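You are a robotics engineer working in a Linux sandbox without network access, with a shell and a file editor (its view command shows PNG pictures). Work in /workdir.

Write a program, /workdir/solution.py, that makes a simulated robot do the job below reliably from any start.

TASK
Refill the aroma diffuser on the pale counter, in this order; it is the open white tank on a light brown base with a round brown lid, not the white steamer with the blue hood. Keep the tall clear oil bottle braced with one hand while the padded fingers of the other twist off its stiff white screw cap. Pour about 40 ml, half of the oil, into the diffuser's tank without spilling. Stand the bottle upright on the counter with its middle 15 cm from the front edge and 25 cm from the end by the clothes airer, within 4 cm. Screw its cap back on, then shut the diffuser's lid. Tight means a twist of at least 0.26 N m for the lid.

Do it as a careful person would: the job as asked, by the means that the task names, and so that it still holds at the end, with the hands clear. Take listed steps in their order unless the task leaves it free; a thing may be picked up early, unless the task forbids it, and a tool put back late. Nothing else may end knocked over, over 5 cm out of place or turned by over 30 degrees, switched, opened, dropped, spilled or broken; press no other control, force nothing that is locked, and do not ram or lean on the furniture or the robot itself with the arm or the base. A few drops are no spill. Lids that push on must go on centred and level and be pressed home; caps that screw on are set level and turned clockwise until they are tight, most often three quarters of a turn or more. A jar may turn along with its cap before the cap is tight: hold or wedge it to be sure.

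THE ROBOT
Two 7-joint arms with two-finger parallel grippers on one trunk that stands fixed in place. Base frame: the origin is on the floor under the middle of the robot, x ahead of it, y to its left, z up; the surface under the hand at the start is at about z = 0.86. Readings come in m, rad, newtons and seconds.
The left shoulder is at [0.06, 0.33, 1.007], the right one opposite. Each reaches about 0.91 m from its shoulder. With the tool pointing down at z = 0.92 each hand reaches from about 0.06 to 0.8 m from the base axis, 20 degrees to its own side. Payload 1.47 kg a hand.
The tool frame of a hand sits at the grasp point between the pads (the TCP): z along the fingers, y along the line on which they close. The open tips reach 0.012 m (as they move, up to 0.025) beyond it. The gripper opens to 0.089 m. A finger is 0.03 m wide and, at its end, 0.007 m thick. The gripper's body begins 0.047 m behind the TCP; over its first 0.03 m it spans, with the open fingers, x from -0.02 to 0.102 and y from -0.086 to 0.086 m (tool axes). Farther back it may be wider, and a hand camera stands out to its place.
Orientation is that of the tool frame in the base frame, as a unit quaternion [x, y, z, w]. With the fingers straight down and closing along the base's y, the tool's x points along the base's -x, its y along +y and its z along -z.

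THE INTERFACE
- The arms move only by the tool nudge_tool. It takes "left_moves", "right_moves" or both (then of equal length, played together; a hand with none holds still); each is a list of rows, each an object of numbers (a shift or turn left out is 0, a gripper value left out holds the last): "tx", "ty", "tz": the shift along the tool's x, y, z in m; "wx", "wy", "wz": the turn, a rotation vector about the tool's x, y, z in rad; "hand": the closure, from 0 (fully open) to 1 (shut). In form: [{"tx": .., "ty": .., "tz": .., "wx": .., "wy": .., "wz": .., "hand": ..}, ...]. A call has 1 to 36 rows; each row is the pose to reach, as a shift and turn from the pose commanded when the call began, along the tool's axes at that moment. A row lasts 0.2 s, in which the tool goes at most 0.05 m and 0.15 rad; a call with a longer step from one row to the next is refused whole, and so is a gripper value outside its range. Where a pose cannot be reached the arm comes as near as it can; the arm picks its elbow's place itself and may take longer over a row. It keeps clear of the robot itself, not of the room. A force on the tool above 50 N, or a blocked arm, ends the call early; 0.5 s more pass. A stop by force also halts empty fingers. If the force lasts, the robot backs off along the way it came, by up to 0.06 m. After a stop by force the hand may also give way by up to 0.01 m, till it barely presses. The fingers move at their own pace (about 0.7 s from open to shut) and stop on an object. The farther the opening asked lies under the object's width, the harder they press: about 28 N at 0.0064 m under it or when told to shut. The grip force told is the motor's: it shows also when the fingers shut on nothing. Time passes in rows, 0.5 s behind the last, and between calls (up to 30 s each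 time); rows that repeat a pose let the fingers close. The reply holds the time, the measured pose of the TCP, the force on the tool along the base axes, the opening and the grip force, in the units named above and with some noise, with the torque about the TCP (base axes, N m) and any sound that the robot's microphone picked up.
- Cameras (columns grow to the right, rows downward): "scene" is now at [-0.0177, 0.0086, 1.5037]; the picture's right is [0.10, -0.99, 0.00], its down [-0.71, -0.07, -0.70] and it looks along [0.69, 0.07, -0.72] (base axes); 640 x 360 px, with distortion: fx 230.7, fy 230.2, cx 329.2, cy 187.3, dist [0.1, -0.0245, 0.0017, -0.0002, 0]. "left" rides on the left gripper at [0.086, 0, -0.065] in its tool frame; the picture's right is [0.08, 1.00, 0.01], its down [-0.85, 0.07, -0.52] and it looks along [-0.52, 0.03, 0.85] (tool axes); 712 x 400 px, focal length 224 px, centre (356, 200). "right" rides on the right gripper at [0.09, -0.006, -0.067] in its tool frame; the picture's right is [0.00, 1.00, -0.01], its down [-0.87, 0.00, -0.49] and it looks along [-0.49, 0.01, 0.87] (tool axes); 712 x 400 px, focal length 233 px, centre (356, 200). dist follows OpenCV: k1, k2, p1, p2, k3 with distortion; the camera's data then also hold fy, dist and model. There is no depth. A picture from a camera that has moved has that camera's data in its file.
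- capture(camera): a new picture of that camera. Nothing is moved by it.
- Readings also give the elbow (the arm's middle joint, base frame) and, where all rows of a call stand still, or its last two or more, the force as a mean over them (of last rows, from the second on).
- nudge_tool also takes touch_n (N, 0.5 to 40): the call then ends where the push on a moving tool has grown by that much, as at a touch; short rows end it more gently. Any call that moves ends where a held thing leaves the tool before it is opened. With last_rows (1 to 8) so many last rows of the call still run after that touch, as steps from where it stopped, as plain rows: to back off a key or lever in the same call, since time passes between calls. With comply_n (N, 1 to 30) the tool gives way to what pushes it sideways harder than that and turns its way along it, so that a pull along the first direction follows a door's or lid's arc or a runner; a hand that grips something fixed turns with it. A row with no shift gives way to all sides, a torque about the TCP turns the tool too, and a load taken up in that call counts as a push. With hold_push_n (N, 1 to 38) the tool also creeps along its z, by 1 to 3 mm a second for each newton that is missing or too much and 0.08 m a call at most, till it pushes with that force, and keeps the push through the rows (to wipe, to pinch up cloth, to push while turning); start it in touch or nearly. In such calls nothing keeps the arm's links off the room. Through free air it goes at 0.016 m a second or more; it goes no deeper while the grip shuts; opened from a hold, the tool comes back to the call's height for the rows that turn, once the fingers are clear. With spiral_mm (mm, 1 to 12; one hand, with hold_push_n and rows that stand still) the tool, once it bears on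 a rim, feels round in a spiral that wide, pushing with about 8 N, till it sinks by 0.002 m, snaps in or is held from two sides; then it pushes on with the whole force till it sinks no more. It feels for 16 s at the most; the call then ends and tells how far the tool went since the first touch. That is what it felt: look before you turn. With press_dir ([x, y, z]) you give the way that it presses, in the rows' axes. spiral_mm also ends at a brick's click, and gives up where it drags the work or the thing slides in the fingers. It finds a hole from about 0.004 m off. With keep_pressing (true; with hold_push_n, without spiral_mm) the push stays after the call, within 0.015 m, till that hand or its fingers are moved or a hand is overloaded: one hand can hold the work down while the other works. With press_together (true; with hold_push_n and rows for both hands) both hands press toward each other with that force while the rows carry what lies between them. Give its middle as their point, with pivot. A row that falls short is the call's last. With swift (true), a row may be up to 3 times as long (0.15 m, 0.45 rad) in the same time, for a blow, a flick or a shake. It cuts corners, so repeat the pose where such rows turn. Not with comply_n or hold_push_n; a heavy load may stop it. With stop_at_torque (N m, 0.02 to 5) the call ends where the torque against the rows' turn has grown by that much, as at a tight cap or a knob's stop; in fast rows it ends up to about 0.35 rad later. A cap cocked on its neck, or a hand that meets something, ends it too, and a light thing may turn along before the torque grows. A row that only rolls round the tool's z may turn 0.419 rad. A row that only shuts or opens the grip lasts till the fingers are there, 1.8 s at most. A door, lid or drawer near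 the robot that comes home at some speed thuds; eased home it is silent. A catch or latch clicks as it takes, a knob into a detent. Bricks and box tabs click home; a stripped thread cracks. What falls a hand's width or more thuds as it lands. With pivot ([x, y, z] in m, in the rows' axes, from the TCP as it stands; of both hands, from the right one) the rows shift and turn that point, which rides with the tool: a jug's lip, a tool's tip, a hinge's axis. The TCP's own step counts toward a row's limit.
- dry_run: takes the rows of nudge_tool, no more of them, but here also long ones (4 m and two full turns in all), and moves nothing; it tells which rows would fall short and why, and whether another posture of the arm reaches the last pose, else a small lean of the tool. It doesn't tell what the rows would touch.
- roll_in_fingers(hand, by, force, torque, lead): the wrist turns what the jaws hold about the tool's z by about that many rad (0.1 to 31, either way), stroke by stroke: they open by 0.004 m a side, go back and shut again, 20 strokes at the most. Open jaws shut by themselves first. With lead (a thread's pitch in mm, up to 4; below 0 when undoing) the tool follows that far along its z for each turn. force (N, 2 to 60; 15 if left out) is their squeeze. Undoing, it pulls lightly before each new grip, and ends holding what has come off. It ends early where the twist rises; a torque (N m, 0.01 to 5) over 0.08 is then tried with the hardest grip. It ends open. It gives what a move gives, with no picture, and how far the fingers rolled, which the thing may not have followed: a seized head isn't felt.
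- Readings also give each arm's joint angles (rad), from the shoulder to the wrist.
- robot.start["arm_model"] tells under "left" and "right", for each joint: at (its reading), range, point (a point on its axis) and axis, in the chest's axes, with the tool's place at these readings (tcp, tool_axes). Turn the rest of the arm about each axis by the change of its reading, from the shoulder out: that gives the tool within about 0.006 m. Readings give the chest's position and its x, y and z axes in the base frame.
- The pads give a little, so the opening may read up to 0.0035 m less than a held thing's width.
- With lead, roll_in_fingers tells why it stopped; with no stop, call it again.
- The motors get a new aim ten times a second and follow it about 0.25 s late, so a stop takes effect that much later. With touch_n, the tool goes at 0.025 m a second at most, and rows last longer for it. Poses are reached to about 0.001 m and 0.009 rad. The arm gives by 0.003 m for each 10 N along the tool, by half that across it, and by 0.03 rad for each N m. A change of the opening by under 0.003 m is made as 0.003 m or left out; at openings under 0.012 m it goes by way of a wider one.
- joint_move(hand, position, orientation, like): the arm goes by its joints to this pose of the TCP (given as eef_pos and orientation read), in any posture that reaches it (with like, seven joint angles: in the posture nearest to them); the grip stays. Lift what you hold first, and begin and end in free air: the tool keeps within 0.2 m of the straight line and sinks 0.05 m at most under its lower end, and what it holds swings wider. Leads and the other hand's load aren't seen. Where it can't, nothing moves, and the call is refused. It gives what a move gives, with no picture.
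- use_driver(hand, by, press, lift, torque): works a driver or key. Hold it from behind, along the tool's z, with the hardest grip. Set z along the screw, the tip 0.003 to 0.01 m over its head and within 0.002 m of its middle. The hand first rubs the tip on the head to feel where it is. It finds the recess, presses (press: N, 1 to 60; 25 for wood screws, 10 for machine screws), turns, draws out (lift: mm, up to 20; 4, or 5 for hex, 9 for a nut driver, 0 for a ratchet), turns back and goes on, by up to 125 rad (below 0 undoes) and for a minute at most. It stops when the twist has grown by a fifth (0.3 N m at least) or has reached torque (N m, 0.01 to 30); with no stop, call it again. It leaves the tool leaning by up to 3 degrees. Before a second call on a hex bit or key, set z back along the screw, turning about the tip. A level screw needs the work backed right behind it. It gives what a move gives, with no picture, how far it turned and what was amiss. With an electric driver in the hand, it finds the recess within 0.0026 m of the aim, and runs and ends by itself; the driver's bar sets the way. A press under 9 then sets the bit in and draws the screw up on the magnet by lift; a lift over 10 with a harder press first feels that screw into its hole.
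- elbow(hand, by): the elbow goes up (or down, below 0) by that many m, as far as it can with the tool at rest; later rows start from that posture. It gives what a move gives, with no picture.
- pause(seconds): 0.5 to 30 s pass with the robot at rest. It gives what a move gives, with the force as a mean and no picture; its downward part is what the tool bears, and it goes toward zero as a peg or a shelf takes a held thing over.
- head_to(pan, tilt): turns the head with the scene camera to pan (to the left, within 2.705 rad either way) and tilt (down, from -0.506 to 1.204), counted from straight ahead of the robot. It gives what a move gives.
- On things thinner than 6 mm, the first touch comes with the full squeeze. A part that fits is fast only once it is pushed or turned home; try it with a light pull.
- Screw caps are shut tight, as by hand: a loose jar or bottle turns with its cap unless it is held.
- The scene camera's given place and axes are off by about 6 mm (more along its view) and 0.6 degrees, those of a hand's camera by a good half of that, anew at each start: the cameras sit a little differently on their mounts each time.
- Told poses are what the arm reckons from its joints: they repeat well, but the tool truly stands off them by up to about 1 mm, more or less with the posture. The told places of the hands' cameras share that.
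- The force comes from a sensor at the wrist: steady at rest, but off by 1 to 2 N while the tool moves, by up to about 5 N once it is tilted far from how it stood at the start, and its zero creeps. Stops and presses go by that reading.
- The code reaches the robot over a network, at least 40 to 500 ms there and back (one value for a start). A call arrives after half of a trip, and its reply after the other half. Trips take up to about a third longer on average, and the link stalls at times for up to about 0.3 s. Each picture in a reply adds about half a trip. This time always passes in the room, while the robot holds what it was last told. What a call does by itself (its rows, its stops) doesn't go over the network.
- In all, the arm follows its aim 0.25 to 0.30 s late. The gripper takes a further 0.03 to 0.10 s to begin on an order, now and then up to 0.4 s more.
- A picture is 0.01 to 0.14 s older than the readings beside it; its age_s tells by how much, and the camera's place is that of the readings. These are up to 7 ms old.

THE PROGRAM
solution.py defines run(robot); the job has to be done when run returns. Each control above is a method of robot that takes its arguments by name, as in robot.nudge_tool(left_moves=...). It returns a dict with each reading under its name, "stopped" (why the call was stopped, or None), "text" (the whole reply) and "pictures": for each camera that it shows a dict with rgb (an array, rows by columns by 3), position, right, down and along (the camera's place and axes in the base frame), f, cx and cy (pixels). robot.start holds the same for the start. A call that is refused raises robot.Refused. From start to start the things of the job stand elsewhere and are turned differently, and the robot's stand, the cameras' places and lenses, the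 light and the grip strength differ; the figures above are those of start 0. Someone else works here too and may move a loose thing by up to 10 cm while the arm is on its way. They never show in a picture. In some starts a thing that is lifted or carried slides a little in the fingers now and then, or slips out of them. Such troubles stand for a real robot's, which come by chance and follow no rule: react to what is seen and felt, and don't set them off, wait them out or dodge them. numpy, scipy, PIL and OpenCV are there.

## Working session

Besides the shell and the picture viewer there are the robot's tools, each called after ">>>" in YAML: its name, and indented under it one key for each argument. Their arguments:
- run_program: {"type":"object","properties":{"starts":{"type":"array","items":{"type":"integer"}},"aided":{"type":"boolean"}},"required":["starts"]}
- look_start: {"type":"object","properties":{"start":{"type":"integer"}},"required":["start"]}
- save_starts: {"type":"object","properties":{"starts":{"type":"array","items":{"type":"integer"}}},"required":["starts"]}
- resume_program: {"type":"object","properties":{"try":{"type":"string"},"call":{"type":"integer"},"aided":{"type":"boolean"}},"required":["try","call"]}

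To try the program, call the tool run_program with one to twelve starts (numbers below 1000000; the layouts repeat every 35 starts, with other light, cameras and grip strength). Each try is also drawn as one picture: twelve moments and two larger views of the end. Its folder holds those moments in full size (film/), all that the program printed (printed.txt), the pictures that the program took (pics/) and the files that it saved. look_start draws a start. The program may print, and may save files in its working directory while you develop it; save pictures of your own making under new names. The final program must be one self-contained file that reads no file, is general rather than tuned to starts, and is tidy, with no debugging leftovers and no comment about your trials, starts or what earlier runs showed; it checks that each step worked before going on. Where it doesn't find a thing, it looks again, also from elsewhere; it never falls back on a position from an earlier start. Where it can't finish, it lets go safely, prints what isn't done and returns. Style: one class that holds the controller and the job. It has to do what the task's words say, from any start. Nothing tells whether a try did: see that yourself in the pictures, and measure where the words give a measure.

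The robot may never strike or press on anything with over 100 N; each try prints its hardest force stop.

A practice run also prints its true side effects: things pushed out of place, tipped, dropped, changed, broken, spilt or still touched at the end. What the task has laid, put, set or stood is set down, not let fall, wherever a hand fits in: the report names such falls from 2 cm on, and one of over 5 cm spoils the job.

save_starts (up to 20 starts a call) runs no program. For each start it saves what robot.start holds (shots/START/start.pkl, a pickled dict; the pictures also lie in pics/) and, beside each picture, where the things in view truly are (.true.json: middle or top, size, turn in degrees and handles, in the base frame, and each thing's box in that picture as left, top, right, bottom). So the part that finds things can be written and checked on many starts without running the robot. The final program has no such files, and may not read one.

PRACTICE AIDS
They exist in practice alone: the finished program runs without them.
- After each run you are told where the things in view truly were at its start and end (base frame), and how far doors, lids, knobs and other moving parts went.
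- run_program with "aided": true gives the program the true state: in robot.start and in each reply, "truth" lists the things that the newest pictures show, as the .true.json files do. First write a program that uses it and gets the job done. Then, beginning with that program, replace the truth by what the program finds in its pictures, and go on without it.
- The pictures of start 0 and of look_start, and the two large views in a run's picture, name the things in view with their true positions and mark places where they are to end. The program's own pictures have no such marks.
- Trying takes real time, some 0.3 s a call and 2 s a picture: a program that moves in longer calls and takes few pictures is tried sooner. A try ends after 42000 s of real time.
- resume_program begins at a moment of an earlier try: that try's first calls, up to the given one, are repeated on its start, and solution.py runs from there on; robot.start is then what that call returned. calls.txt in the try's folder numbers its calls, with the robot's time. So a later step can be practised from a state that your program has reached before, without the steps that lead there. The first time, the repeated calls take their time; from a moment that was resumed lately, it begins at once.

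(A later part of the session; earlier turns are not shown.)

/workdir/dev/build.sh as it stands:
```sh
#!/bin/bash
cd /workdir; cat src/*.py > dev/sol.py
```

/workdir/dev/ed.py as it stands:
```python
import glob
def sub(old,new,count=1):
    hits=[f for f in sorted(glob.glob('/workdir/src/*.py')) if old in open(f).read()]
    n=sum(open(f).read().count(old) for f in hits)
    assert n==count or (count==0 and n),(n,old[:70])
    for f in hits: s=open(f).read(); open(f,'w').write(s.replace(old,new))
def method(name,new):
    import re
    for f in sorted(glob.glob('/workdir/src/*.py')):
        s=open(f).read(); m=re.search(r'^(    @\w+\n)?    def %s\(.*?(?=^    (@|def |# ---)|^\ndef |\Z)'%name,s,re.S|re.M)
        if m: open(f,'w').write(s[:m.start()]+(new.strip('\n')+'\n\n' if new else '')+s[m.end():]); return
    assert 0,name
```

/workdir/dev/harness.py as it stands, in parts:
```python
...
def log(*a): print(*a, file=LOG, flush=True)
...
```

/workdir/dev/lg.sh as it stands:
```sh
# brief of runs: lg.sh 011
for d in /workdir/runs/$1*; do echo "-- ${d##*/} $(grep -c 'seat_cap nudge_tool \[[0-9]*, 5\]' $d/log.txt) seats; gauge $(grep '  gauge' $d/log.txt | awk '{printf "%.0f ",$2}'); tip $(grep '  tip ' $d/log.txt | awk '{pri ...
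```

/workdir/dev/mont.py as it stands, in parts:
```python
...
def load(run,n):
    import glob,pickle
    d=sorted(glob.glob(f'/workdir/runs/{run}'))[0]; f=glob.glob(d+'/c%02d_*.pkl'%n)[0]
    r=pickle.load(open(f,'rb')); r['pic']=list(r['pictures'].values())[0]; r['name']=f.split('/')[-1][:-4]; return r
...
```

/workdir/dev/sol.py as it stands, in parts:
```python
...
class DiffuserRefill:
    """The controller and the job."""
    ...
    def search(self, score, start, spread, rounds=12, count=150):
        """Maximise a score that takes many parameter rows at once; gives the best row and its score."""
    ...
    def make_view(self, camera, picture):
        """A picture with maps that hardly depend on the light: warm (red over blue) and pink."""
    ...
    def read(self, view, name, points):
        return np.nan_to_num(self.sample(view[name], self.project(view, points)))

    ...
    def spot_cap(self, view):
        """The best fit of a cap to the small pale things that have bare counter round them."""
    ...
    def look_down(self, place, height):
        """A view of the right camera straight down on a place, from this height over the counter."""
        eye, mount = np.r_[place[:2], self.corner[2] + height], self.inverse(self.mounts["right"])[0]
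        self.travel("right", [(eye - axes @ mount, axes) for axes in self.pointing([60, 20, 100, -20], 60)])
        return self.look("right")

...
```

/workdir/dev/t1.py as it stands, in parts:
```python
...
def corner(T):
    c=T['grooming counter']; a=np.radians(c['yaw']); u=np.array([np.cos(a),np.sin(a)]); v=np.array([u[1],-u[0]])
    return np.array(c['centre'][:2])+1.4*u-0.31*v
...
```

>>> run_program:
  starts: [26,33,4,24]
  aided: true

```text
start 26: the program ran to its end; ended at 164 s after 79 calls; force stops 0; side effects: none; picture: runs/024_start26/film.png
truly, at the start (base frame, m): diffuser oil bottle middle [0.463, -0.192, 0.976], turned 106.0 degrees; aroma diffuser middle [0.762, -0.086, 0.927], turned -177.0 degrees; grooming counter middle [0.469, -1.129, 0.852], turned 87.0 degrees; aroma diffuser hood middle [0.766, -0.17, 1.04], turned to 95.0 degrees (shut 0.0, open 95.0); lid middle [0.463, -0.192, 1.072], turned -169.0 degrees; face steamer hood middle [0.575, -0.354, 1.04], turned to -0.0 degrees (shut 0.0, open 95.0); nail polish bottle middle [0.305, -0.462, 0.906], turned -170.0 degrees; face steamer switch middle [0.506, -0.358, 0.896], slid to 0.0 (shut 0.0, open 0.014); face steamer middle [0.575, -0.354, 0.927], turned -93.0 degrees
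truly, at the end (base frame, m): diffuser oil bottle middle [0.379, 0.027, 0.976], turned 96.0 degrees; aroma diffuser middle [0.762, -0.086, 0.927], turned -177.0 degrees; grooming counter middle [0.469, -1.129, 0.852], turned 87.0 degrees; aroma diffuser hood middle [0.766, -0.17, 1.04], turned to 95.0 degrees (shut 0.0, open 95.0); face steamer hood middle [0.575, -0.354, 1.04], turned to -0.0 degrees (shut 0.0, open 95.0); comb middle [0.506, 0.155, 0.872], turned 28.0 degrees; nail polish bottle middle [0.306, -0.462, 0.906], turned -171.0 degrees; face steamer switch middle [0.506, -0.358, 0.896], slid to 0.0 (shut 0.0, open 0.014); white hand cream pump bottle pump middle [0.727, 0.137, 1.037], slid to -0.0 (shut 0.0, open 0.014); face steamer middle [0.575, -0.354, 0.927], turned -93.0 degrees; lid middle [0.38, -0.127, 0.885], turned -71.0 degrees; nail tip holder middle [0.389, -0.538, 0.879], turned -107.0 degrees; nail tip holder middle [0.322, -0.57, 0.879], turned -85.0 degrees; hand cream pump bottle middle [0.732, 0.133, 0.941], turned -133.0 degrees; nail lamp timer button middle [0.496, -0.68, 0.959], slid to -0.0 (shut 0.0, open 0.003); nail lamp middle [0.539, -0.633, 0.914], turned -93.0 degrees
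truly, parts that move: aroma diffuser hood turns from 0 (shut) to 95 (open) degrees: 95 at the start, 95 to 95 on the way, 95 at the end; face steamer hood turns from 0 (shut) to 95 (open) degrees: -0 at the start, -0 to -0 on the way, -0 at the end; face steamer switch slides from 0 (shut) to 14 (open) mm: 0 at the start, 0 to 0 on the way, 0 at the end; nail lamp timer button slides from 0 (shut) to 3 (open) mm: -0 at the start, -0 to -0 on the way, -0 at the end; white hand cream pump bottle pump slides from 0 (shut) to 14 (open) mm: -0 at the start, -0 to -0 on the way, -0 at the end; aroma diffuser switch slides from 0 (shut) to 14 (open) mm: 0 at the start, 0 to 0 on the way, 0 at the end
Not done: screw the cap on, shut the lid, check the bottle's place. Reason: stopped in row 14 (right hand): the arm was blocked (forearm on something outside); the commanded pose is now the measured one
calls 79 t 163.5

start 33: the program ran to its end; ended at 391 s after 159 calls; force stops 0; side effects: none; picture: runs/024_start33/film.png
truly, at the start (base frame, m): diffuser oil bottle middle [0.475, -0.099, 0.965], turned -166.0 degrees; aroma diffuser middle [0.631, 0.002, 0.917], turned 129.0 degrees; grooming counter middle [0.53, -1.061, 0.841], turned 90.0 degrees; aroma diffuser hood middle [0.57, -0.048, 1.032], turned to 92.5 degrees (shut 0.0, open 95.0); lid middle [0.475, -0.099, 1.061], turned -82.0 degrees; comb middle [0.441, 0.219, 0.86], turned -153.0 degrees; white hand cream pump bottle pump middle [0.7, 0.2, 1.026], slid to -0.0 (shut 0.0, open 0.014); face steamer hood middle [0.592, -0.282, 1.029], turned to -0.0 degrees (shut 0.0, open 95.0); hand cream pump bottle middle [0.705, 0.203, 0.929], turned -66.0 degrees
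truly, at the end (base frame, m): diffuser oil bottle middle [0.375, 0.082, 0.965], turned -172.0 degrees; aroma diffuser middle [0.631, 0.003, 0.918], turned 128.0 degrees; grooming counter middle [0.53, -1.061, 0.841], turned 90.0 degrees; aroma diffuser hood middle [0.633, 0.005, 0.999], turned to -0.0 degrees (shut 0.0, open 95.0); lid middle [0.375, 0.082, 1.06], turned -154.0 degrees; face steamer hood middle [0.592, -0.282, 1.029], turned to -0.0 degrees (shut 0.0, open 95.0); comb middle [0.441, 0.219, 0.86], turned -153.0 degrees; nail polish bottle middle [0.332, -0.401, 0.894], turned -95.0 degrees; face steamer switch middle [0.523, -0.289, 0.884], slid to 0.0 (shut 0.0, open 0.014); white hand cream pump bottle pump middle [0.7, 0.2, 1.026], slid to -0.0 (shut 0.0, open 0.014); face steamer middle [0.592, -0.282, 0.916], turned -90.0 degrees; nail tip holder middle [0.44, -0.475, 0.867], turned -126.0 degrees; hand cream pump bottle middle [0.705, 0.203, 0.929], turned -66.0 degrees; nail tip holder middle [0.351, -0.511, 0.867], turned -82.0 degrees; aroma diffuser switch middle [0.679, 0.051, 0.884], slid to 0.0 (shut 0.0, open 0.014); nail lamp timer button middle [0.531, -0.611, 0.948], slid to -0.0 (shut 0.0, open 0.003)
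truly, parts that move: aroma diffuser hood turns from 0 (shut) to 95 (open) degrees: 92.5 at the start, -0 to 92.5 on the way, -0 at the end; white hand cream pump bottle pump slides from 0 (shut) to 14 (open) mm: -0 at the start, -0 to -0 on the way, -0 at the end; face steamer hood turns from 0 (shut) to 95 (open) degrees: -0 at the start, -0 to -0 on the way, -0 at the end; face steamer switch slides from 0 (shut) to 14 (open) mm: 0 at the start, 0 to 0 on the way, 0 at the end; nail lamp timer button slides from 0 (shut) to 3 (open) mm: -0 at the start, -0 to -0 on the way, -0 at the end; aroma diffuser switch slides from 0 (shut) to 14 (open) mm: 0 at the start, 0 to 0 on the way, 0 at the end; paper cupboard right door turns from 0 (shut) to 100 (open) degrees: 0 at the start, 0 to 0 on the way, 0 at the end
Done; about 40 ml of oil are left in the bottle.
calls 159 t 386.0

start 4: the program ran to its end; ended at 680 s after 372 calls; force stops 0; side effects: none; picture: runs/024_start4/film.png
truly, at the start (base frame, m): diffuser oil bottle middle [0.461, -0.026, 0.968], turned 128.0 degrees; aroma diffuser middle [0.61, 0.123, 0.919], turned 161.0 degrees; grooming counter middle [0.569, -0.971, 0.844], turned 94.0 degrees; aroma diffuser hood middle [0.583, 0.044, 1.032], turned to 95.0 degrees (shut 0.0, open 95.0); lid middle [0.461, -0.026, 1.063], turned 128.0 degrees; face steamer hood middle [0.571, -0.188, 1.032], turned to -0.0 degrees (shut 0.0, open 95.0); face steamer switch middle [0.503, -0.201, 0.888], slid to 0.0 (shut 0.0, open 0.014); face steamer middle [0.571, -0.188, 0.919], turned -86.0 degrees; white hand cream pump bottle pump middle [0.645, 0.311, 1.029], slid to -0.0 (shut 0.0, open 0.014); comb middle [0.443, 0.315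, 0.864], turned 127.0 degrees; nail polish bottle middle [0.317, -0.339, 0.898], turned -144.0 degrees; aroma diffuser cord middle [0.694, 0.053, 0.907]
truly, at the end (base frame, m): diffuser oil bottle middle [0.327, 0.157, 0.968], turned 99.0 degrees; aroma diffuser middle [0.612, 0.123, 0.919], turned 161.0 degrees; grooming counter middle [0.569, -0.971, 0.844], turned 94.0 degrees; aroma diffuser hood middle [0.584, 0.044, 1.032], turned to 95.0 degrees (shut 0.0, open 95.0); face steamer hood middle [0.571, -0.188, 1.032], turned to -0.0 degrees (shut 0.0, open 95.0); comb middle [0.443, 0.315, 0.864], turned 127.0 degrees; face steamer switch middle [0.503, -0.201, 0.888], slid to 0.0 (shut 0.0, open 0.014); nail polish bottle middle [0.317, -0.339, 0.898], turned -144.0 degrees; lid middle [0.518, 0.141, 0.881], turned -157.0 degrees; white hand cream pump bottle pump middle [0.645, 0.311, 1.029], slid to -0.0 (shut 0.0, open 0.014); nail tip holder middle [0.413, -0.379, 0.871], turned -80.0 degrees; face steamer middle [0.571, -0.188, 0.919], turned -86.0 degrees; hand cream pump bottle middle [0.649, 0.306, 0.933], turned -147.0 degrees; nail tip holder middle [0.349, -0.436, 0.871], turned -78.0 degrees; aroma diffuser switch middle [0.627, 0.191, 0.888], slid to 0.0 (shut 0.0, open 0.014); nail lamp middle [0.572, -0.469, 0.906], turned -86.0 degrees
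truly, parts that move: aroma diffuser hood turns from 0 (shut) to 95 (open) degrees: 95 at the start, 95 to 95 on the way, 95 at the end; face steamer hood turns from 0 (shut) to 95 (open) degrees: -0 at the start, -0 to -0 on the way, -0 at the end; face steamer switch slides from 0 (shut) to 14 (open) mm: 0 at the start, 0 to 0 on the way, 0 at the end; white hand cream pump bottle pump slides from 0 (shut) to 14 (open) mm: -0 at the start, -0 to -0 on the way, -0 at the end; nail lamp timer button slides from 0 (shut) to 3 (open) mm: -0 at the start, -0 to -0 on the way, -0 at the end; aroma diffuser switch slides from 0 (shut) to 14 (open) mm: 0 at the start, 0 to 0 on the way, 0 at the end; wax warmer dial turns from 0 (shut) to 120 (open) degrees: 0 at the start, 0 to 0 on the way, 0 at the end
Not done: screw the cap on, shut the lid, check the bottle's place. Reason: the fallen cap was not found
calls 372 t 680.4

start 24: the program ran to its end; ended at 400 s after 216 calls; force stops 0; side effects: scent oil/cap on the floor; picture: runs/024_start24/film.png
truly, at the start (base frame, m): diffuser oil bottle middle [0.486, -0.05, 0.966], turned 24.0 degrees; aroma diffuser middle [0.685, 0.042, 0.917], turned -8.0 degrees; grooming counter middle [0.637, -0.997, 0.842], turned 97.0 degrees; aroma diffuser hood middle [0.696, 0.122, 1.032], turned to 91.0 degrees (shut 0.0, open 95.0); lid middle [0.486, -0.05, 1.061], turned 24.0 degrees; white hand cream pump bottle pump middle [0.653, 0.278, 1.027], slid to -0.0 (shut 0.0, open 0.014); face steamer hood middle [0.603, -0.215, 1.03], turned to -0.0 degrees (shut 0.0, open 95.0); comb middle [0.454, 0.31, 0.861], turned 158.0 degrees
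truly, at the end (base frame, m): diffuser oil bottle middle [0.339, 0.127, 0.966], turned 6.0 degrees; aroma diffuser middle [0.685, 0.042, 0.917], turned -8.0 degrees; grooming counter middle [0.637, -0.997, 0.842], turned 97.0 degrees; aroma diffuser hood middle [0.696, 0.122, 1.032], turned to 91.0 degrees (shut 0.0, open 95.0); face steamer hood middle [0.603, -0.215, 1.03], turned to -0.0 degrees (shut 0.0, open 95.0); comb middle [0.454, 0.31, 0.861], turned 158.0 degrees; nail polish bottle middle [0.351, -0.361, 0.895], turned -149.0 degrees; face steamer switch middle [0.536, -0.231, 0.885], slid to 0.0 (shut 0.0, open 0.014); white hand cream pump bottle pump middle [0.653, 0.278, 1.027], slid to -0.0 (shut 0.0, open 0.014); face steamer middle [0.603, -0.215, 0.917], turned -83.0 degrees; nail tip holder middle [0.463, -0.444, 0.868], turned -55.0 degrees; hand cream pump bottle middle [0.657, 0.282, 0.93], turned -46.0 degrees; nail tip holder middle [0.393, -0.472, 0.868], turned -75.0 degrees; nail lamp middle [0.617, -0.496, 0.903], turned -83.0 degrees
truly, parts that move: aroma diffuser hood turns from 0 (shut) to 95 (open) degrees: 91 at the start, 91 to 91 on the way, 91 at the end; white hand cream pump bottle pump slides from 0 (shut) to 14 (open) mm: -0 at the start, -0 to -0 on the way, -0 at the end; face steamer hood turns from 0 (shut) to 95 (open) degrees: -0 at the start, -0 to -0 on the way, -0 at the end; face steamer switch slides from 0 (shut) to 14 (open) mm: 0 at the start, 0 to 0 on the way, 0 at the end; nail lamp timer button slides from 0 (shut) to 3 (open) mm: -0 at the start, -0 to -0 on the way, -0 at the end; aroma diffuser switch slides from 0 (shut) to 14 (open) mm: 0 at the start, 0 to 0 on the way, 0 at the end; wax warmer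 dial turns from 0 (shut) to 120 (open) degrees: 0 at the start, 0 to 0 on the way, 0 at the end; nail care unit top drawer slides from 0 (shut) to 418 (open) mm: 0 at the start, 0 to 0 on the way, 0 at the end
Not done: stand the bottle, screw the cap on, shut the lid, check the bottle's place. Reason: the fallen cap was not found
calls 216 t 400.1
```

```bash
cd /workdir/dev; bash lg.sh 024; grep -h "leant" ../runs/024*/log.txt | cut -c1-200 | head
```

```text
-- 024_start24 0 seats; gauge 82 82 81 81 ; tip 104.9 ; rolls -7.2 ; 0 alarms; calls 216 t 400.1
TROUBLE unscrew_cap practice drop
TROUBLE stand_bottle the fallen cap was not found
TROUBLE stand_bottle the fallen cap was not found
TROUBLE stand_bottle the fallen cap was not found
TROUBLE stand_bottle the fallen cap was not found
TROUBLE stand_bottle the fallen cap was not found
-- 024_start26 0 seats; gauge 81 81 82 82 ; tip 104.9 ; rolls -4.7 ; 0 alarms; calls 79 t 163.5
TROUBLE screw_cap_on stopped in row 12 (right hand): the arm was blocked (forearm on something outside); the commanded pose is now the measured one
TROUBLE screw_cap_on stopped in row 14 (right hand): the arm was blocked (forearm on something outside); the commanded pose is now the measured one
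TROUBLE screw_cap_on stopped in row 13 (right hand): the arm was blocked (forearm on something outside); the commanded pose is now the measured one
TROUBLE screw_cap_on stopped in row 13 (right hand): the arm was blocked (forearm on something outside); the commanded pose is now the measured one
TROUBLE screw_cap_on stopped in row 14 (right hand): the arm was blocked (forearm on something outside); the commanded pose is now the measured one
-- 024_start33 1 seats; gauge 78 77 78 78 ; tip 104.9 ; rolls -3.8 4.6 ; 0 alarms; calls 159 t 386.0
TROUBLE screw_cap_on practice drop
-- 024_start4 0 seats; gauge 80 80 79 79 ; tip 104.9 ; rolls -7.2 ; 0 alarms; calls 372 t 680.4
TROUBLE screw_cap_on practice drop
TROUBLE stand_bottle the fallen cap could not be picked up
TROUBLE screw_cap_on the fallen cap could not be picked up
TROUBLE stand_bottle the fallen cap was not found
TROUBLE screw_cap_on the fallen cap was not found
TROUBLE stand_bottle the fallen cap was not found
TROUBLE screw_cap_on the fallen cap was not found
TROUBLE stand_bottle the fallen cap was not found
TROUBLE screw_cap_on the fallen cap was not found
#61 t117.2 screw_cap_on/put_cap_down/shift nudge_tool [20, 3] p[ 0.377 -0.121  0.914] w36.7 F[ 0.2  0.3 -0.6] stopped in row 12 (right hand): the arm was blocked (forearm on something outside); the co
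#63 t122.6 screw_cap_on/put_cap_down/shift nudge_tool [20, 3] p[ 0.381 -0.129  0.903] w36.7 F[ 0.  -0.3  0. ] stopped in row 14 (right hand): the arm was blocked (forearm on something outside); the co
#64 t124.7 screw_cap_on/put_cap_down/travel nudge_tool [7] p[ 0.38  -0.131  0.928] w36.7 F[0. 0. 0.]  ['the right forearm leant on something, up to 15 N']
#65 t127.7 screw_cap_on/put_cap_down/shift nudge_tool [20, 3] p[ 0.382 -0.13   0.904] w36.7 F[ 0.   0.  -0.2] stopped in row 13 (right hand): the arm was blocked (forearm on something outside); the co
#66 t129.8 screw_cap_on/put_cap_down/travel nudge_tool [7] p[ 0.379 -0.13   0.928] w36.7 F[ 0.3 -0.3  0.3]  ['the right forearm leant on something, up to 7 N']
#67 t132.9 screw_cap_on/put_cap_down/shift nudge_tool [20, 3] p[ 0.381 -0.13   0.903] w36.7 F[-0.1 -0.1  0. ] stopped in row 13 (right hand): the arm was blocked (forearm on something outside); the co
#68 t135.0 screw_cap_on/put_cap_down/travel nudge_tool [7] p[ 0.38  -0.13   0.929] w36.7 F[ 0.2 -0.3 -0.4]  ['the right forearm leant on something, up to 5 N']
#69 t138.2 screw_cap_on/put_cap_down/shift nudge_tool [20, 3] p[ 0.383 -0.131  0.902] w36.7 F[-0.2 -0.3 -0.1] stopped in row 14 (right hand): the arm was blocked (forearm on something outside); the co
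#70 t141.8 let_go/put_cap_down/travel nudge_tool [14] p[ 0.379 -0.13   0.928] w36.7 F[-0.4  0.5 -0.1]  ['the right forearm leant on something, up to 12 N']
```

```bash
cd /workdir/dev; cat > t35.py <<'E'
import glob,re,pickle,numpy as np
np.set_printoptions(precision=2,suppress=True)
for d in sorted(glob.glob('/workdir/runs/0*')):
    try: L=open(d+'/log.txt').read().split('\n'); st,_=pickle.load(open(d+'/state_pour_oil.pkl','rb'))
    except Exception: continue
    cf=lambda p:((np.array(p)-st['corner'])@st['counter_axes'])*[1,-1,1]
    for i,l in enumerate(L):
        if l.startswith('TROUBLE') and ('practice' in l or ('left the tool' in l and 'right' in l and not L[i-1].startswith('TROUBLE'))):
            j=max(k for k in range(i) if L[k].startswith('#') and ' p[' in L[k]); p=[float(x) for x in re.search(r' p\[([^\]]*)\]',L[j]).group(1).split()]
            m=[re.search(r'\[\[([^\]]*)\], ([-\d.]+), (\w+)\]',x) for x in L[i:] if x.startswith('   cap')]; m=[x for x in m if x]
            print(d[14:],'P' if 'practice' in l else 'real '+L[j].split()[2][-28:],cf(p),'->',*((cf(eval(m[0].group(1))),m[0].group(3)) if m else ()),open(d+'/printed.txt').read()[:8].strip())
E
python t35.py
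```

```text
012_start16 P [0.16 0.34 0.27] -> Not done
012_start16 real etch_cap/put_cap_down/travel [0.13 0.39 0.07] -> Not done
012_start22 P [0.2  0.45 0.07] -> Not done
012_start33 P [0.15 0.25 0.25] -> Done; ab
012_start34 real screw_cap_on/travel [0.18 0.56 0.27] -> Not done
013_start10 P [0.16 0.41 0.09] -> [0.16 0.41 0.02] 90 Not done
013_start12 P [0.25 0.35 0.26] -> [0.16 0.41 0.01] 0 Done; ab
013_start13 P [0.23 0.54 0.26] -> [0.22 0.54 0.02] 0 Done; ab
013_start16 real ew_cap/hold_cap_aside/travel [0.2  0.58 0.28] -> [0.28 0.43 0.02] 180 Done; ab
013_start16 real etch_cap/put_cap_down/travel [0.16 0.4  0.07] -> [0.15 0.42 0.02] 0 Done; ab
013_start16 P [0.16 0.34 0.27] -> [0.09 0.29 0.02] 0 Done; ab
013_start22 P [0.2  0.45 0.07] -> [0.18 0.49 0.02] 180 Done; ab
013_start34 P [0.18 0.55 0.27] -> [0.18 0.55 0.26] 3 Not done
013_start34 real /fetch_cap/pick_cap_up/shift [0.21 0.83 0.06] -> Not done
023_start10 P [0.16 0.41 0.09] -> [0.17 0.4  0.02] 90 Done; ab
023_start10 real ch_cap/hold_cap_aside/travel [0.2  0.57 0.25] -> [0.19 0.56 0.02] 0 Done; ab
023_start14 P [0.2  0.45 0.07] -> [0.2  0.44 0.07] 75 Done; ab
023_start26 P [0.16 0.41 0.09] -> [0.16 0.41 0.02] 90 The righ
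024_start24 P [0.23 0.52 0.26] -> [0.24 0.52 0.25] 0 Not done
024_start33 P [0.18 0.55 0.27] -> [0.18 0.55 0.26] 3 Done; ab
024_start4 P [0.16 0.34 0.27] -> [0.33 0.3  0.02] 90 Not done
```

```bash
cd /workdir/dev; sed -n '/practice drop/,$p' ../runs/024_start4/log.txt | grep "cap \[\|end \[\|pick_cap_up/shift\|pick_cap_up/grip\|pick_cap_up/travel\|shot" | sed 's/screw_cap_on\/stand_bottle\/fetch_cap\///' | cut -c1-150 | head -30
```

```text
   shot 35
#88 t178.6 pick_cap_up/grip nudge_tool [2] p[ 0.38  -0.228  1.171] w88.8 F[ 0.8 -0.2  0.5]  
   shot 36
   cap [0.512 0.126 0.879] [ 0.987  0.162 -0.   ] 0.293038728607483 [[0.511, 0.122, 0.881], 99.0, 90]
   shot 37
   shot 38
   fitcap [0.511 0.123 0.879] [ 0.985  0.173 -0.   ] 0.6629774477594071
   end [-0.985 -0.173  0.   ]
#95 t191.5 pick_cap_up/travel nudge_tool [21] p[0.51  0.124 0.928] w88.8 F[ 0.3 -0.2 -0.1]  
   shot 39
   fitcap [0.512 0.122 0.879] [ 0.98   0.199 -0.   ] 0.6861883012796567
#97 t194.1 pick_cap_up/shift nudge_tool [5, 5] p[0.51  0.124 0.887] w88.8 F[ 0.2 -0.4  0.2]  
#98 t195.8 pick_cap_up/grip nudge_tool [2] p[0.51  0.124 0.89 ] w42.9 F[-0.7 -1.7  2.9]  
#99 t197.8 pick_cap_up/shift nudge_tool [7] p[0.51  0.124 0.928] w42.9 F[ 0.1 -0.5 -0.1]  
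#100 t199.2 pick_cap_up/grip nudge_tool [2] p[0.51  0.124 0.928] w88.8 F[ 0.2 -0.5 -0.1]  
   shot 40
   cap [0.518 0.144 0.879] [-0.397  0.918 -0.   ] 0.29367644947156235 [[0.518, 0.141, 0.881], -157.0, 90]
   shot 41
   shot 42
   fitcap [0.519 0.143 0.879] [-0.416  0.91  -0.   ] 0.6237247725747341
   end [-0.416  0.91  -0.   ]
#107 t217.3 pick_cap_up/travel nudge_tool [27] p[0.519 0.142 0.928] w88.8 F[ 0.3 -0.4  0.2]  
   shot 43
   fitcap [0.519 0.14  0.879] [-0.298  0.955 -0.   ] 0.670865713562921
#109 t219.0 pick_cap_up/shift nudge_tool [5, 5] p[0.519 0.143 0.919] w88.8 F[-1.   0.1  0.8] stopped in row 3 (right hand): the force on the tool chan
#110 t221.1 pick_cap_up/shift nudge_tool [7] p[0.519 0.142 0.958] w88.8 F[ 0.3 -0.2 -0.2]  
#111 t222.1 pick_cap_up/grip nudge_tool [2] p[0.519 0.142 0.958] w88.8 F[ 0.2 -0.2 -0.1]  
   shot 44
   cap [ 0.416 -0.35   0.879] [ 0.953  0.304 -0.   ] 0.35879083997808237 [[0.518, 0.141, 0.881], -157.0, 90]
   shot 45
```

```bash
cd /workdir/runs; for r in 008 009 010 011 012 013 014 015 016 017 018 019 020 021 022; do echo -n "$r: "; for d in ${r}_*; do n=$(grep -c "TROUBLE.*left the tool" $d/log.txt 2>/dev/null); echo -n "${d##*start}$([ "${n:-0}" != 0 ] && echo "*$n") "; done; echo; done; grep -h "left the tool" 00[89]*/log.txt 01[01]*/log.txt | grep "^#" | cut -c1-140
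```

```text
008: 1 11 14 18 3 4 5 7 8 9 
009: 11 2 30 9 
010: 41 45 54 55 61 63 
011: 18 27 34 7 
012: 12 13 16*2 22 33 34*1 
013: 10 12 13 16*2 22 34*2 
014: 48 69 
015: 15 17 19 20 21 23 24 69 
016: 17 
017: 69 
018: 69 
019: 25 26 28 29 31 32 43 52 57 65 
020: 26 
021: 26 
022: 100 104 65 92 
#52 t106.1 screw_cap_on nudge_tool [14] p[ 0.422 -0.104  1.146] w0.0 F[0.  0.5 0.1] stopped in row 7 (right hand): the held thing left the t
#109 t188.1  nudge_tool [14] p[ 0.361 -0.113  1.152] w0.0 F[ 0.8 -0.7 -0.9] stopped in row 6 (right hand): the held thing left the tool; the
#70 t149.2  nudge_tool [14] p[ 0.363 -0.114  1.087] w0.0 F[-1.1  0.2  0.4] stopped in row 10 (right hand): the held thing left the tool; the
```

```bash
cd /workdir/dev; cat ../src/37_cap.py; sed -n '/shot 44/,$p' ../runs/024_start4/log.txt | grep "cap \[\|pick_cap_up/shift nudge_tool \[5, 5\|TROUBLE" | sed 's/screw_cap_on\/stand_bottle\/fetch_cap\/pick_cap_up\///; s/\(\.[0-9][0-9]\)[0-9]\{5,\}/\1/; s/\[\[.*//' | cut -c1-100 | head -44
```

```text
    # ------------------------------------------------------------------ finding a fallen cap

    def cap_match(self, view, centres, axes, blur):
        """How well the rims and sides of caps with these centres and axes show as edges."""
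        frames = self.frame(axes, view["position"] - centres).swapaxes(1, 2)
        circle, run = self.outline(CAP_RADIUS - 0.0005, 0), np.linspace(-0.5, 0.5, 7)[:, None] * CAP_LENGTH * UP
        points = np.vstack([circle + run[0], circle + run[-1], run[1:-1] + circle[6], run[1:-1] + circle[18]])
        tangents = np.vstack([self.unit(np.cross(UP, circle))] * 2 + [UP] * 10)
        rays = (frames @ (view["position"] - centres)[..., None])[:, None, :, 0] - points
        shown = (np.sum((rays * points)[..., :2], -1) > 0) | (rays[..., 2] * points[:, 2] > 0) | (tangents[:, 2] > 0)
        lines = (centres[:, None] + (points + step * tangents) @ frames for step in (0, 0.001))
        return np.sum(shown * self.edge_strength(view, *lines, blur), 1) / 46

    def fit_cap(self, views, place):
        """Centre, axis and match of a cap that stands or lies on the counter near a place."""
        found, steps = [], np.arange(-0.016, 0.017, 0.004)
        for dip, height, azimuths in ((-90, CAP_LENGTH / 2, [0]), (0, CAP_RADIUS, np.arange(0, 180, 20))):
            def score(blur):
                return lambda rows: (np.mean([self.cap_match(view, rows[:, :3], self.heading(rows[:, 3], dip), blur)
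                                              for view in views], 0) - 2000 * (rows[:, 2] - self.corner[2] - height) ** 2)

            rows = self.grid(place[0] + steps, place[1] + steps, [self.corner[2] + height], azimuths)
            row, match = self.search(score(0.7), rows[score(2)(rows).argmax()], [0.002, 0.002, 0.002, 8], 8, 64)
            found.append((np.array([*row[:2], rows[0, 2]]), self.heading(row[3], dip), match))
        return max(found, key=lambda entry: entry[2])

    def spot_cap(self, view):
        """The best fit of a cap to the small pale things that have bare counter round them."""
        pale = (np.hypot(view["warm"], view["pink"]) < 0.15) & (view["light"] > np.median(view["light"]) - 0.9)
        detail = np.minimum(gaussian_filter(np.hypot(*np.gradient(view["light"])), 1.5) / 0.05, 1)
        view["marked"], view["bare"] = pale * detail, pale * (1 - detail)
        places = self.on_counter(*self.grid(np.arange(0.01, WALL_DEPTH, 0.008), np.arange(0.01, 1.1, 0.008)).T, CAP_RADIUS)
        marked, bare = (self.read(view, name, places[:, None] + self.outline(radius, 0)).mean(1)
                        for name, radius in (("marked", CAP_RADIUS), ("bare", 0.045)))
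        values, found = marked * bare, []
        for _ in range(4):
            place = places[values.argmax()]
            centre, axis, match = self.fit_cap([view], place)
            found.append((centre, axis, match * values.max()))
            values[np.linalg.norm(places - place, axis=1) < 0.04] = 0
        return max(found, key=lambda entry: entry[2])

    def closed_end(self, views, centre, axis):
        """The cap's axis, turned toward its closed end; the open one looks dark inside."""
        view = max(views, key=lambda entry: abs(axis @ (entry["position"] - centre)))
        axis = axis * np.sign(axis @ (view["position"] - centre))
        end = self.place((centre, self.frame(axis, self.heading(45, 45))), self.outline(0.007, CAP_LENGTH / 2))
        inside, around = (np.median(self.read(view, "light", points)) for points in (end, centre + self.outline(0.04, 0)))
        return -axis if inside < around - 0.42 else axis

   cap [ 0.416 -0.35   0.879] [ 0.953  0.304 -0.   ] 0.35 
   fitcap [ 0.408 -0.366  0.879] [ 0.95   0.311 -0.   ] 0.41
   cap [ 0.413 -0.366  0.879] [ 0.986  0.164 -0.   ] 0.49 
   fitcap [ 0.408 -0.383  0.879] [ 0.97   0.244 -0.   ] 0.39
   cap [0.518 0.144 0.879] [-0.385  0.923 -0.   ] 0.33 
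   fitcap [0.519 0.143 0.879] [-0.396  0.918 -0.   ] 0.66
   fitcap [0.517 0.141 0.879] [-0.4    0.917 -0.   ] 0.66
#132 t261.3 shift nudge_tool [5, 5] p[0.519 0.143 0.919] w88.8 F[-0.3  0.1  0.9] stopped in row 2 (r
   cap [0.519 0.145 0.879] [-0.412  0.911 -0.   ] 0.26 
   fitcap [0.51  0.14  0.879] [ 0.929  0.371 -0.   ] 0.44
   cap [ 0.414 -0.367  0.879] [ 0.984  0.18  -0.   ] 0.50 
   fitcap [ 0.41  -0.382  0.879] [ 0.956  0.292 -0.   ] 0.40
   cap [0.513 0.141 0.875] [0. 0. 1.] 0.27 
   fitcap [0.519 0.143 0.879] [-0.412  0.911 -0.   ] 0.64
   fitcap [0.519 0.14  0.879] [-0.289  0.957 -0.   ] 0.68
#155 t302.7 shift nudge_tool [5, 5] p[0.519 0.144 0.918] w88.8 F[-1.2 -0.4  1. ] stopped in row 3 (r
   cap [0.519 0.145 0.879] [-0.397  0.918 -0.   ] 0.26 
   fitcap [0.519 0.143 0.879] [-0.401  0.916 -0.   ] 0.63
   fitcap [0.518 0.14  0.879] [-0.389  0.921 -0.   ] 0.67
#166 t324.8 shift nudge_tool [5, 5] p[0.518 0.144 0.918] w88.8 F[-1.  -0.3  0.7] stopped in row 3 (r
   cap [0.519 0.145 0.879] [-0.409  0.913 -0.   ] 0.26 
   fitcap [0.517 0.142 0.875] [ 0. -0.  1.] 0.48
   cap [ 0.414 -0.367  0.879] [ 0.984  0.178 -0.   ] 0.48 
   fitcap [ 0.413 -0.382  0.879] [ 0.98   0.198 -0.   ] 0.46
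   cap [0.518 0.144 0.879] [-0.386  0.922 -0.   ] 0.34 
   fitcap [0.519 0.143 0.879] [-0.408  0.913 -0.   ] 0.63
   fitcap [0.519 0.138 0.879] [-0.328  0.945 -0.   ] 0.67
#189 t366.2 shift nudge_tool [5, 5] p[0.518 0.144 0.918] w88.8 F[-1.  -0.6  0.8] stopped in row 3 (r
TROUBLE stand_bottle the fallen cap could not be picked up
TROUBLE screw_cap_on the fallen cap could not be picked up
   cap [ 0.412 -0.351  0.879] [ 0.991  0.135 -0.   ] 0.25 
   fitcap [ 0.407 -0.365  0.879] [ 0.958  0.288 -0.   ] 0.41
   cap [ 0.413 -0.366  0.879] [ 0.986  0.169 -0.   ] 0.48 
   fitcap [ 0.408 -0.373  0.879] [ 0.966  0.257 -0.   ] 0.44
   cap [0.518 0.144 0.879] [-0.373  0.928 -0.   ] 0.31 
   fitcap [0.512 0.141 0.875] [0. 0. 1.] 0.45
   cap [ 0.412 -0.34   0.875] [ 0. -0.  1.] 0.17 
   cap [ 0.654 -0.393  0.879] [ 0.544  0.839 -0.   ] 0.21 
   cap [ 0.353 -0.444  0.879] [ 0.975  0.223 -0.   ] 0.46 
   fitcap [ 0.344 -0.429  0.879] [ 0.952  0.307 -0.   ] 0.44
TROUBLE stand_bottle the fallen cap was not found
TROUBLE screw_cap_on the fallen cap was not found
   cap [0.519 0.144 0.879] [-0.395  0.919 -0.   ] 0.28 
   fitcap [0.514 0.14  0.875] [ 0. -0.  1.] 0.46
```

```bash
cd /workdir/dev; python - <<'E'
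import pickle,glob,cv2,numpy as np
ims=[]
for n in (39,43,44,42):
    f=glob.glob(f'/workdir/runs/024_start4/c{n}_*.pkl')[0]; p=pickle.load(open(f,'rb'))['pictures']['right']; ims.append(np.array(p['rgb'])[:,:,::-1])
cv2.imwrite('/workdir/view/a.png',np.vstack([np.hstack(ims[:2]),np.hstack(ims[2:])]))
E
```

```text
(no output)
```

View /workdir/view/a.png

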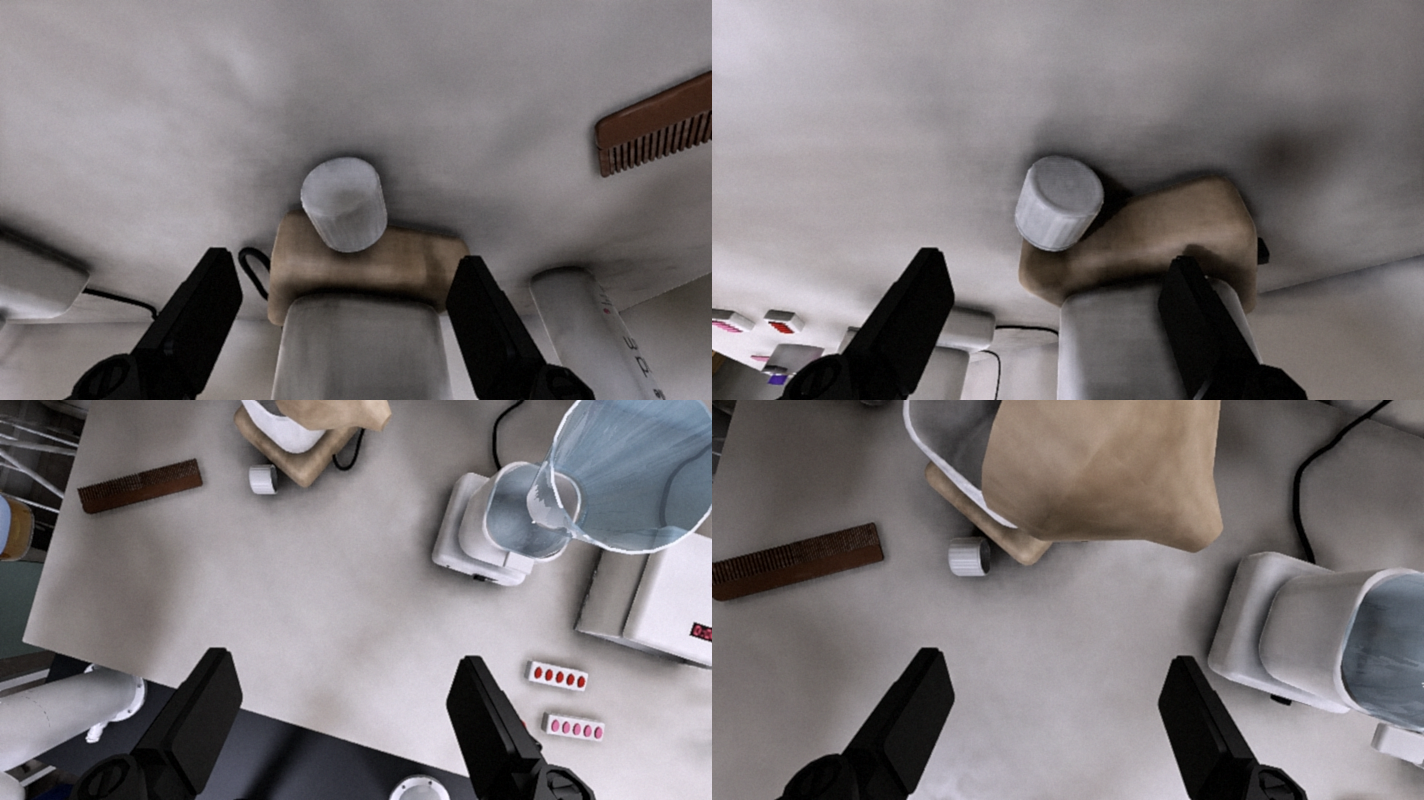

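```bash
cd /workdir/dev; cat rj.py; cat > t36.py <<'E'
import glob,pickle,numpy as np,sys,sol,importlib
from types import SimpleNamespace as NS
np.set_printoptions(precision=2,suppress=True,linewidth=200)
good=[];bad=[];miss=[];seen=set()
for d in sorted(glob.glob('/workdir/runs/01[23]*')+glob.glob('/workdir/runs/02[3-9]*')):
    fs=sorted(glob.glob(d+'/c*look_down.pkl'))
    if not fs: continue
    J=sol.DiffuserRefill(NS(start=pickle.load(open(d+'/start.pkl','rb'))))
    for f in fs:
        s=pickle.load(open(f,'rb')); J.__dict__.update(s['state']); p=s['pictures']['right']; t=s['truth'].get('lid')
        if p['position'][2]-J.corner[2]<.35: continue
        vis=t and t['call']==s['call'] and t['centre'][2]-J.corner[2]<.03 and t['centre'][2]>.8
        key=(d,tuple(np.round(p['position'],1)),vis and tuple(np.round(t['centre'],2)))
        if key in seen: continue
        seen.add(key); v=J.make_view('right',p); c,a,m=J.spot_cap(v)
        if vis and np.linalg.norm(c-t['centre'])<.02: good.append(m)
        else:
            bad.append(m)
            if vis: miss.append((f[14:-20],round(m,2),(np.array(t['centre'])-J.corner)@J.counter_axes))
print(np.sort(good)); print(np.sort(bad)); print(*miss,sep='\n')
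E
./build.sh; python t36.py
```

```text
from mont import *; import sol,types,pickle,glob,os
np.set_printoptions(precision=3,suppress=True,linewidth=200); UP=np.array([0,0,1.])
def rj(run,n):
    """job state, view and truth at shot n of a run"""
    d=sorted(glob.glob(f'/workdir/runs/{run}'))[0]; r=load(run,n)
    J=sol.DiffuserRefill(types.SimpleNamespace(start=pickle.load(open(d+'/start.pkl','rb')))); J.__dict__.update({k:x for k,x in r['state'].items() if k not in('label_lines','diffuser_shape')})
    (c,p),=r['pictures'].items(); return J,J.make_view(c,p),r['truth']
def shots(run,pat=''):
    d=sorted(glob.glob(f'/workdir/runs/{run}'))[0]
    return sorted(int(os.path.basename(f).split('_')[0][1:]) for f in glob.glob(d+'/c[0-9]*%s*.pkl'%pat))
def gray(m,lo,hi): return cv2.cvtColor(np.clip((m-lo)/(hi-lo)*255,0,255).astype(np.uint8),cv2.COLOR_GRAY2BGR)
def dots(im,u,c=(0,0,255),fx=1,o=(0,0),r=1):
    for p in (u.reshape(-1,2)-o+.5)*fx-.5:
        if np.all(np.abs(p)<5000): cv2.circle(im,tuple(int(round(x)) for x in p),r,c,-1)
    return im
def why(J,f):
    import mock
    c=J.__class__; J.__class__=mock.M; J.follow=lambda *a,**k:0
    try: f()
    except RuntimeError as e: print(e)
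    print(int(J.last[2].max()*1e3),J.why()); J.__class__=c
[0.25 0.29 0.31 0.39 0.43 0.45 0.47 0.47 0.48 0.48 0.48 0.5  0.53 0.54 0.54 0.56 0.58 0.58 0.59 0.61 0.61 0.66 0.66 0.68 0.68 0.68 0.73]
[0.16 0.16 0.16 0.17 0.18 0.19 0.19 0.2  0.28 0.29 0.29 0.33 0.37 0.37 0.42 0.46 0.48 0.49 0.58]
('024_start4/c107', np.float64(0.49), array([ 0.34, -0.28,  0.02]))
('024_start4/c123', np.float64(0.19), array([ 0.34, -0.28,  0.02]))
('024_start4/c124', np.float64(0.16), array([ 0.34, -0.28,  0.02]))
('024_start4/c125', np.float64(0.48), array([ 0.34, -0.28,  0.02]))
```

```bash
cd /workdir/dev; python - <<'E'
from ed import *
sub('''        view["marked"], view["bare"] = pale * detail, pale * (1 - detail)
''','''        plain = np.clip(1 - 10 * gaussian_filter(1.0 * (view["pink"] > 0.25), 5), 0, 1)
        view["marked"], view["bare"] = plain * pale * detail, pale * (1 - detail)
''')
E
./build.sh; python t36.py
```

```text
[0.25 0.29 0.31 0.39 0.43 0.45 0.47 0.47 0.48 0.48 0.48 0.5  0.53 0.54 0.54 0.56 0.58 0.58 0.59 0.61 0.61 0.66 0.66 0.68 0.68 0.68 0.73]
[0.14 0.15 0.15 0.16 0.16 0.16 0.17 0.18 0.19 0.2  0.2  0.21 0.22 0.23 0.23 0.26 0.29 0.42 0.58]
('024_start4/c107', np.float64(0.19), array([ 0.34, -0.28,  0.02]))
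('024_start4/c123', np.float64(0.15), array([ 0.34, -0.28,  0.02]))
('024_start4/c124', np.float64(0.16), array([ 0.34, -0.28,  0.02]))
('024_start4/c125', np.float64(0.23), array([ 0.34, -0.28,  0.02]))
```

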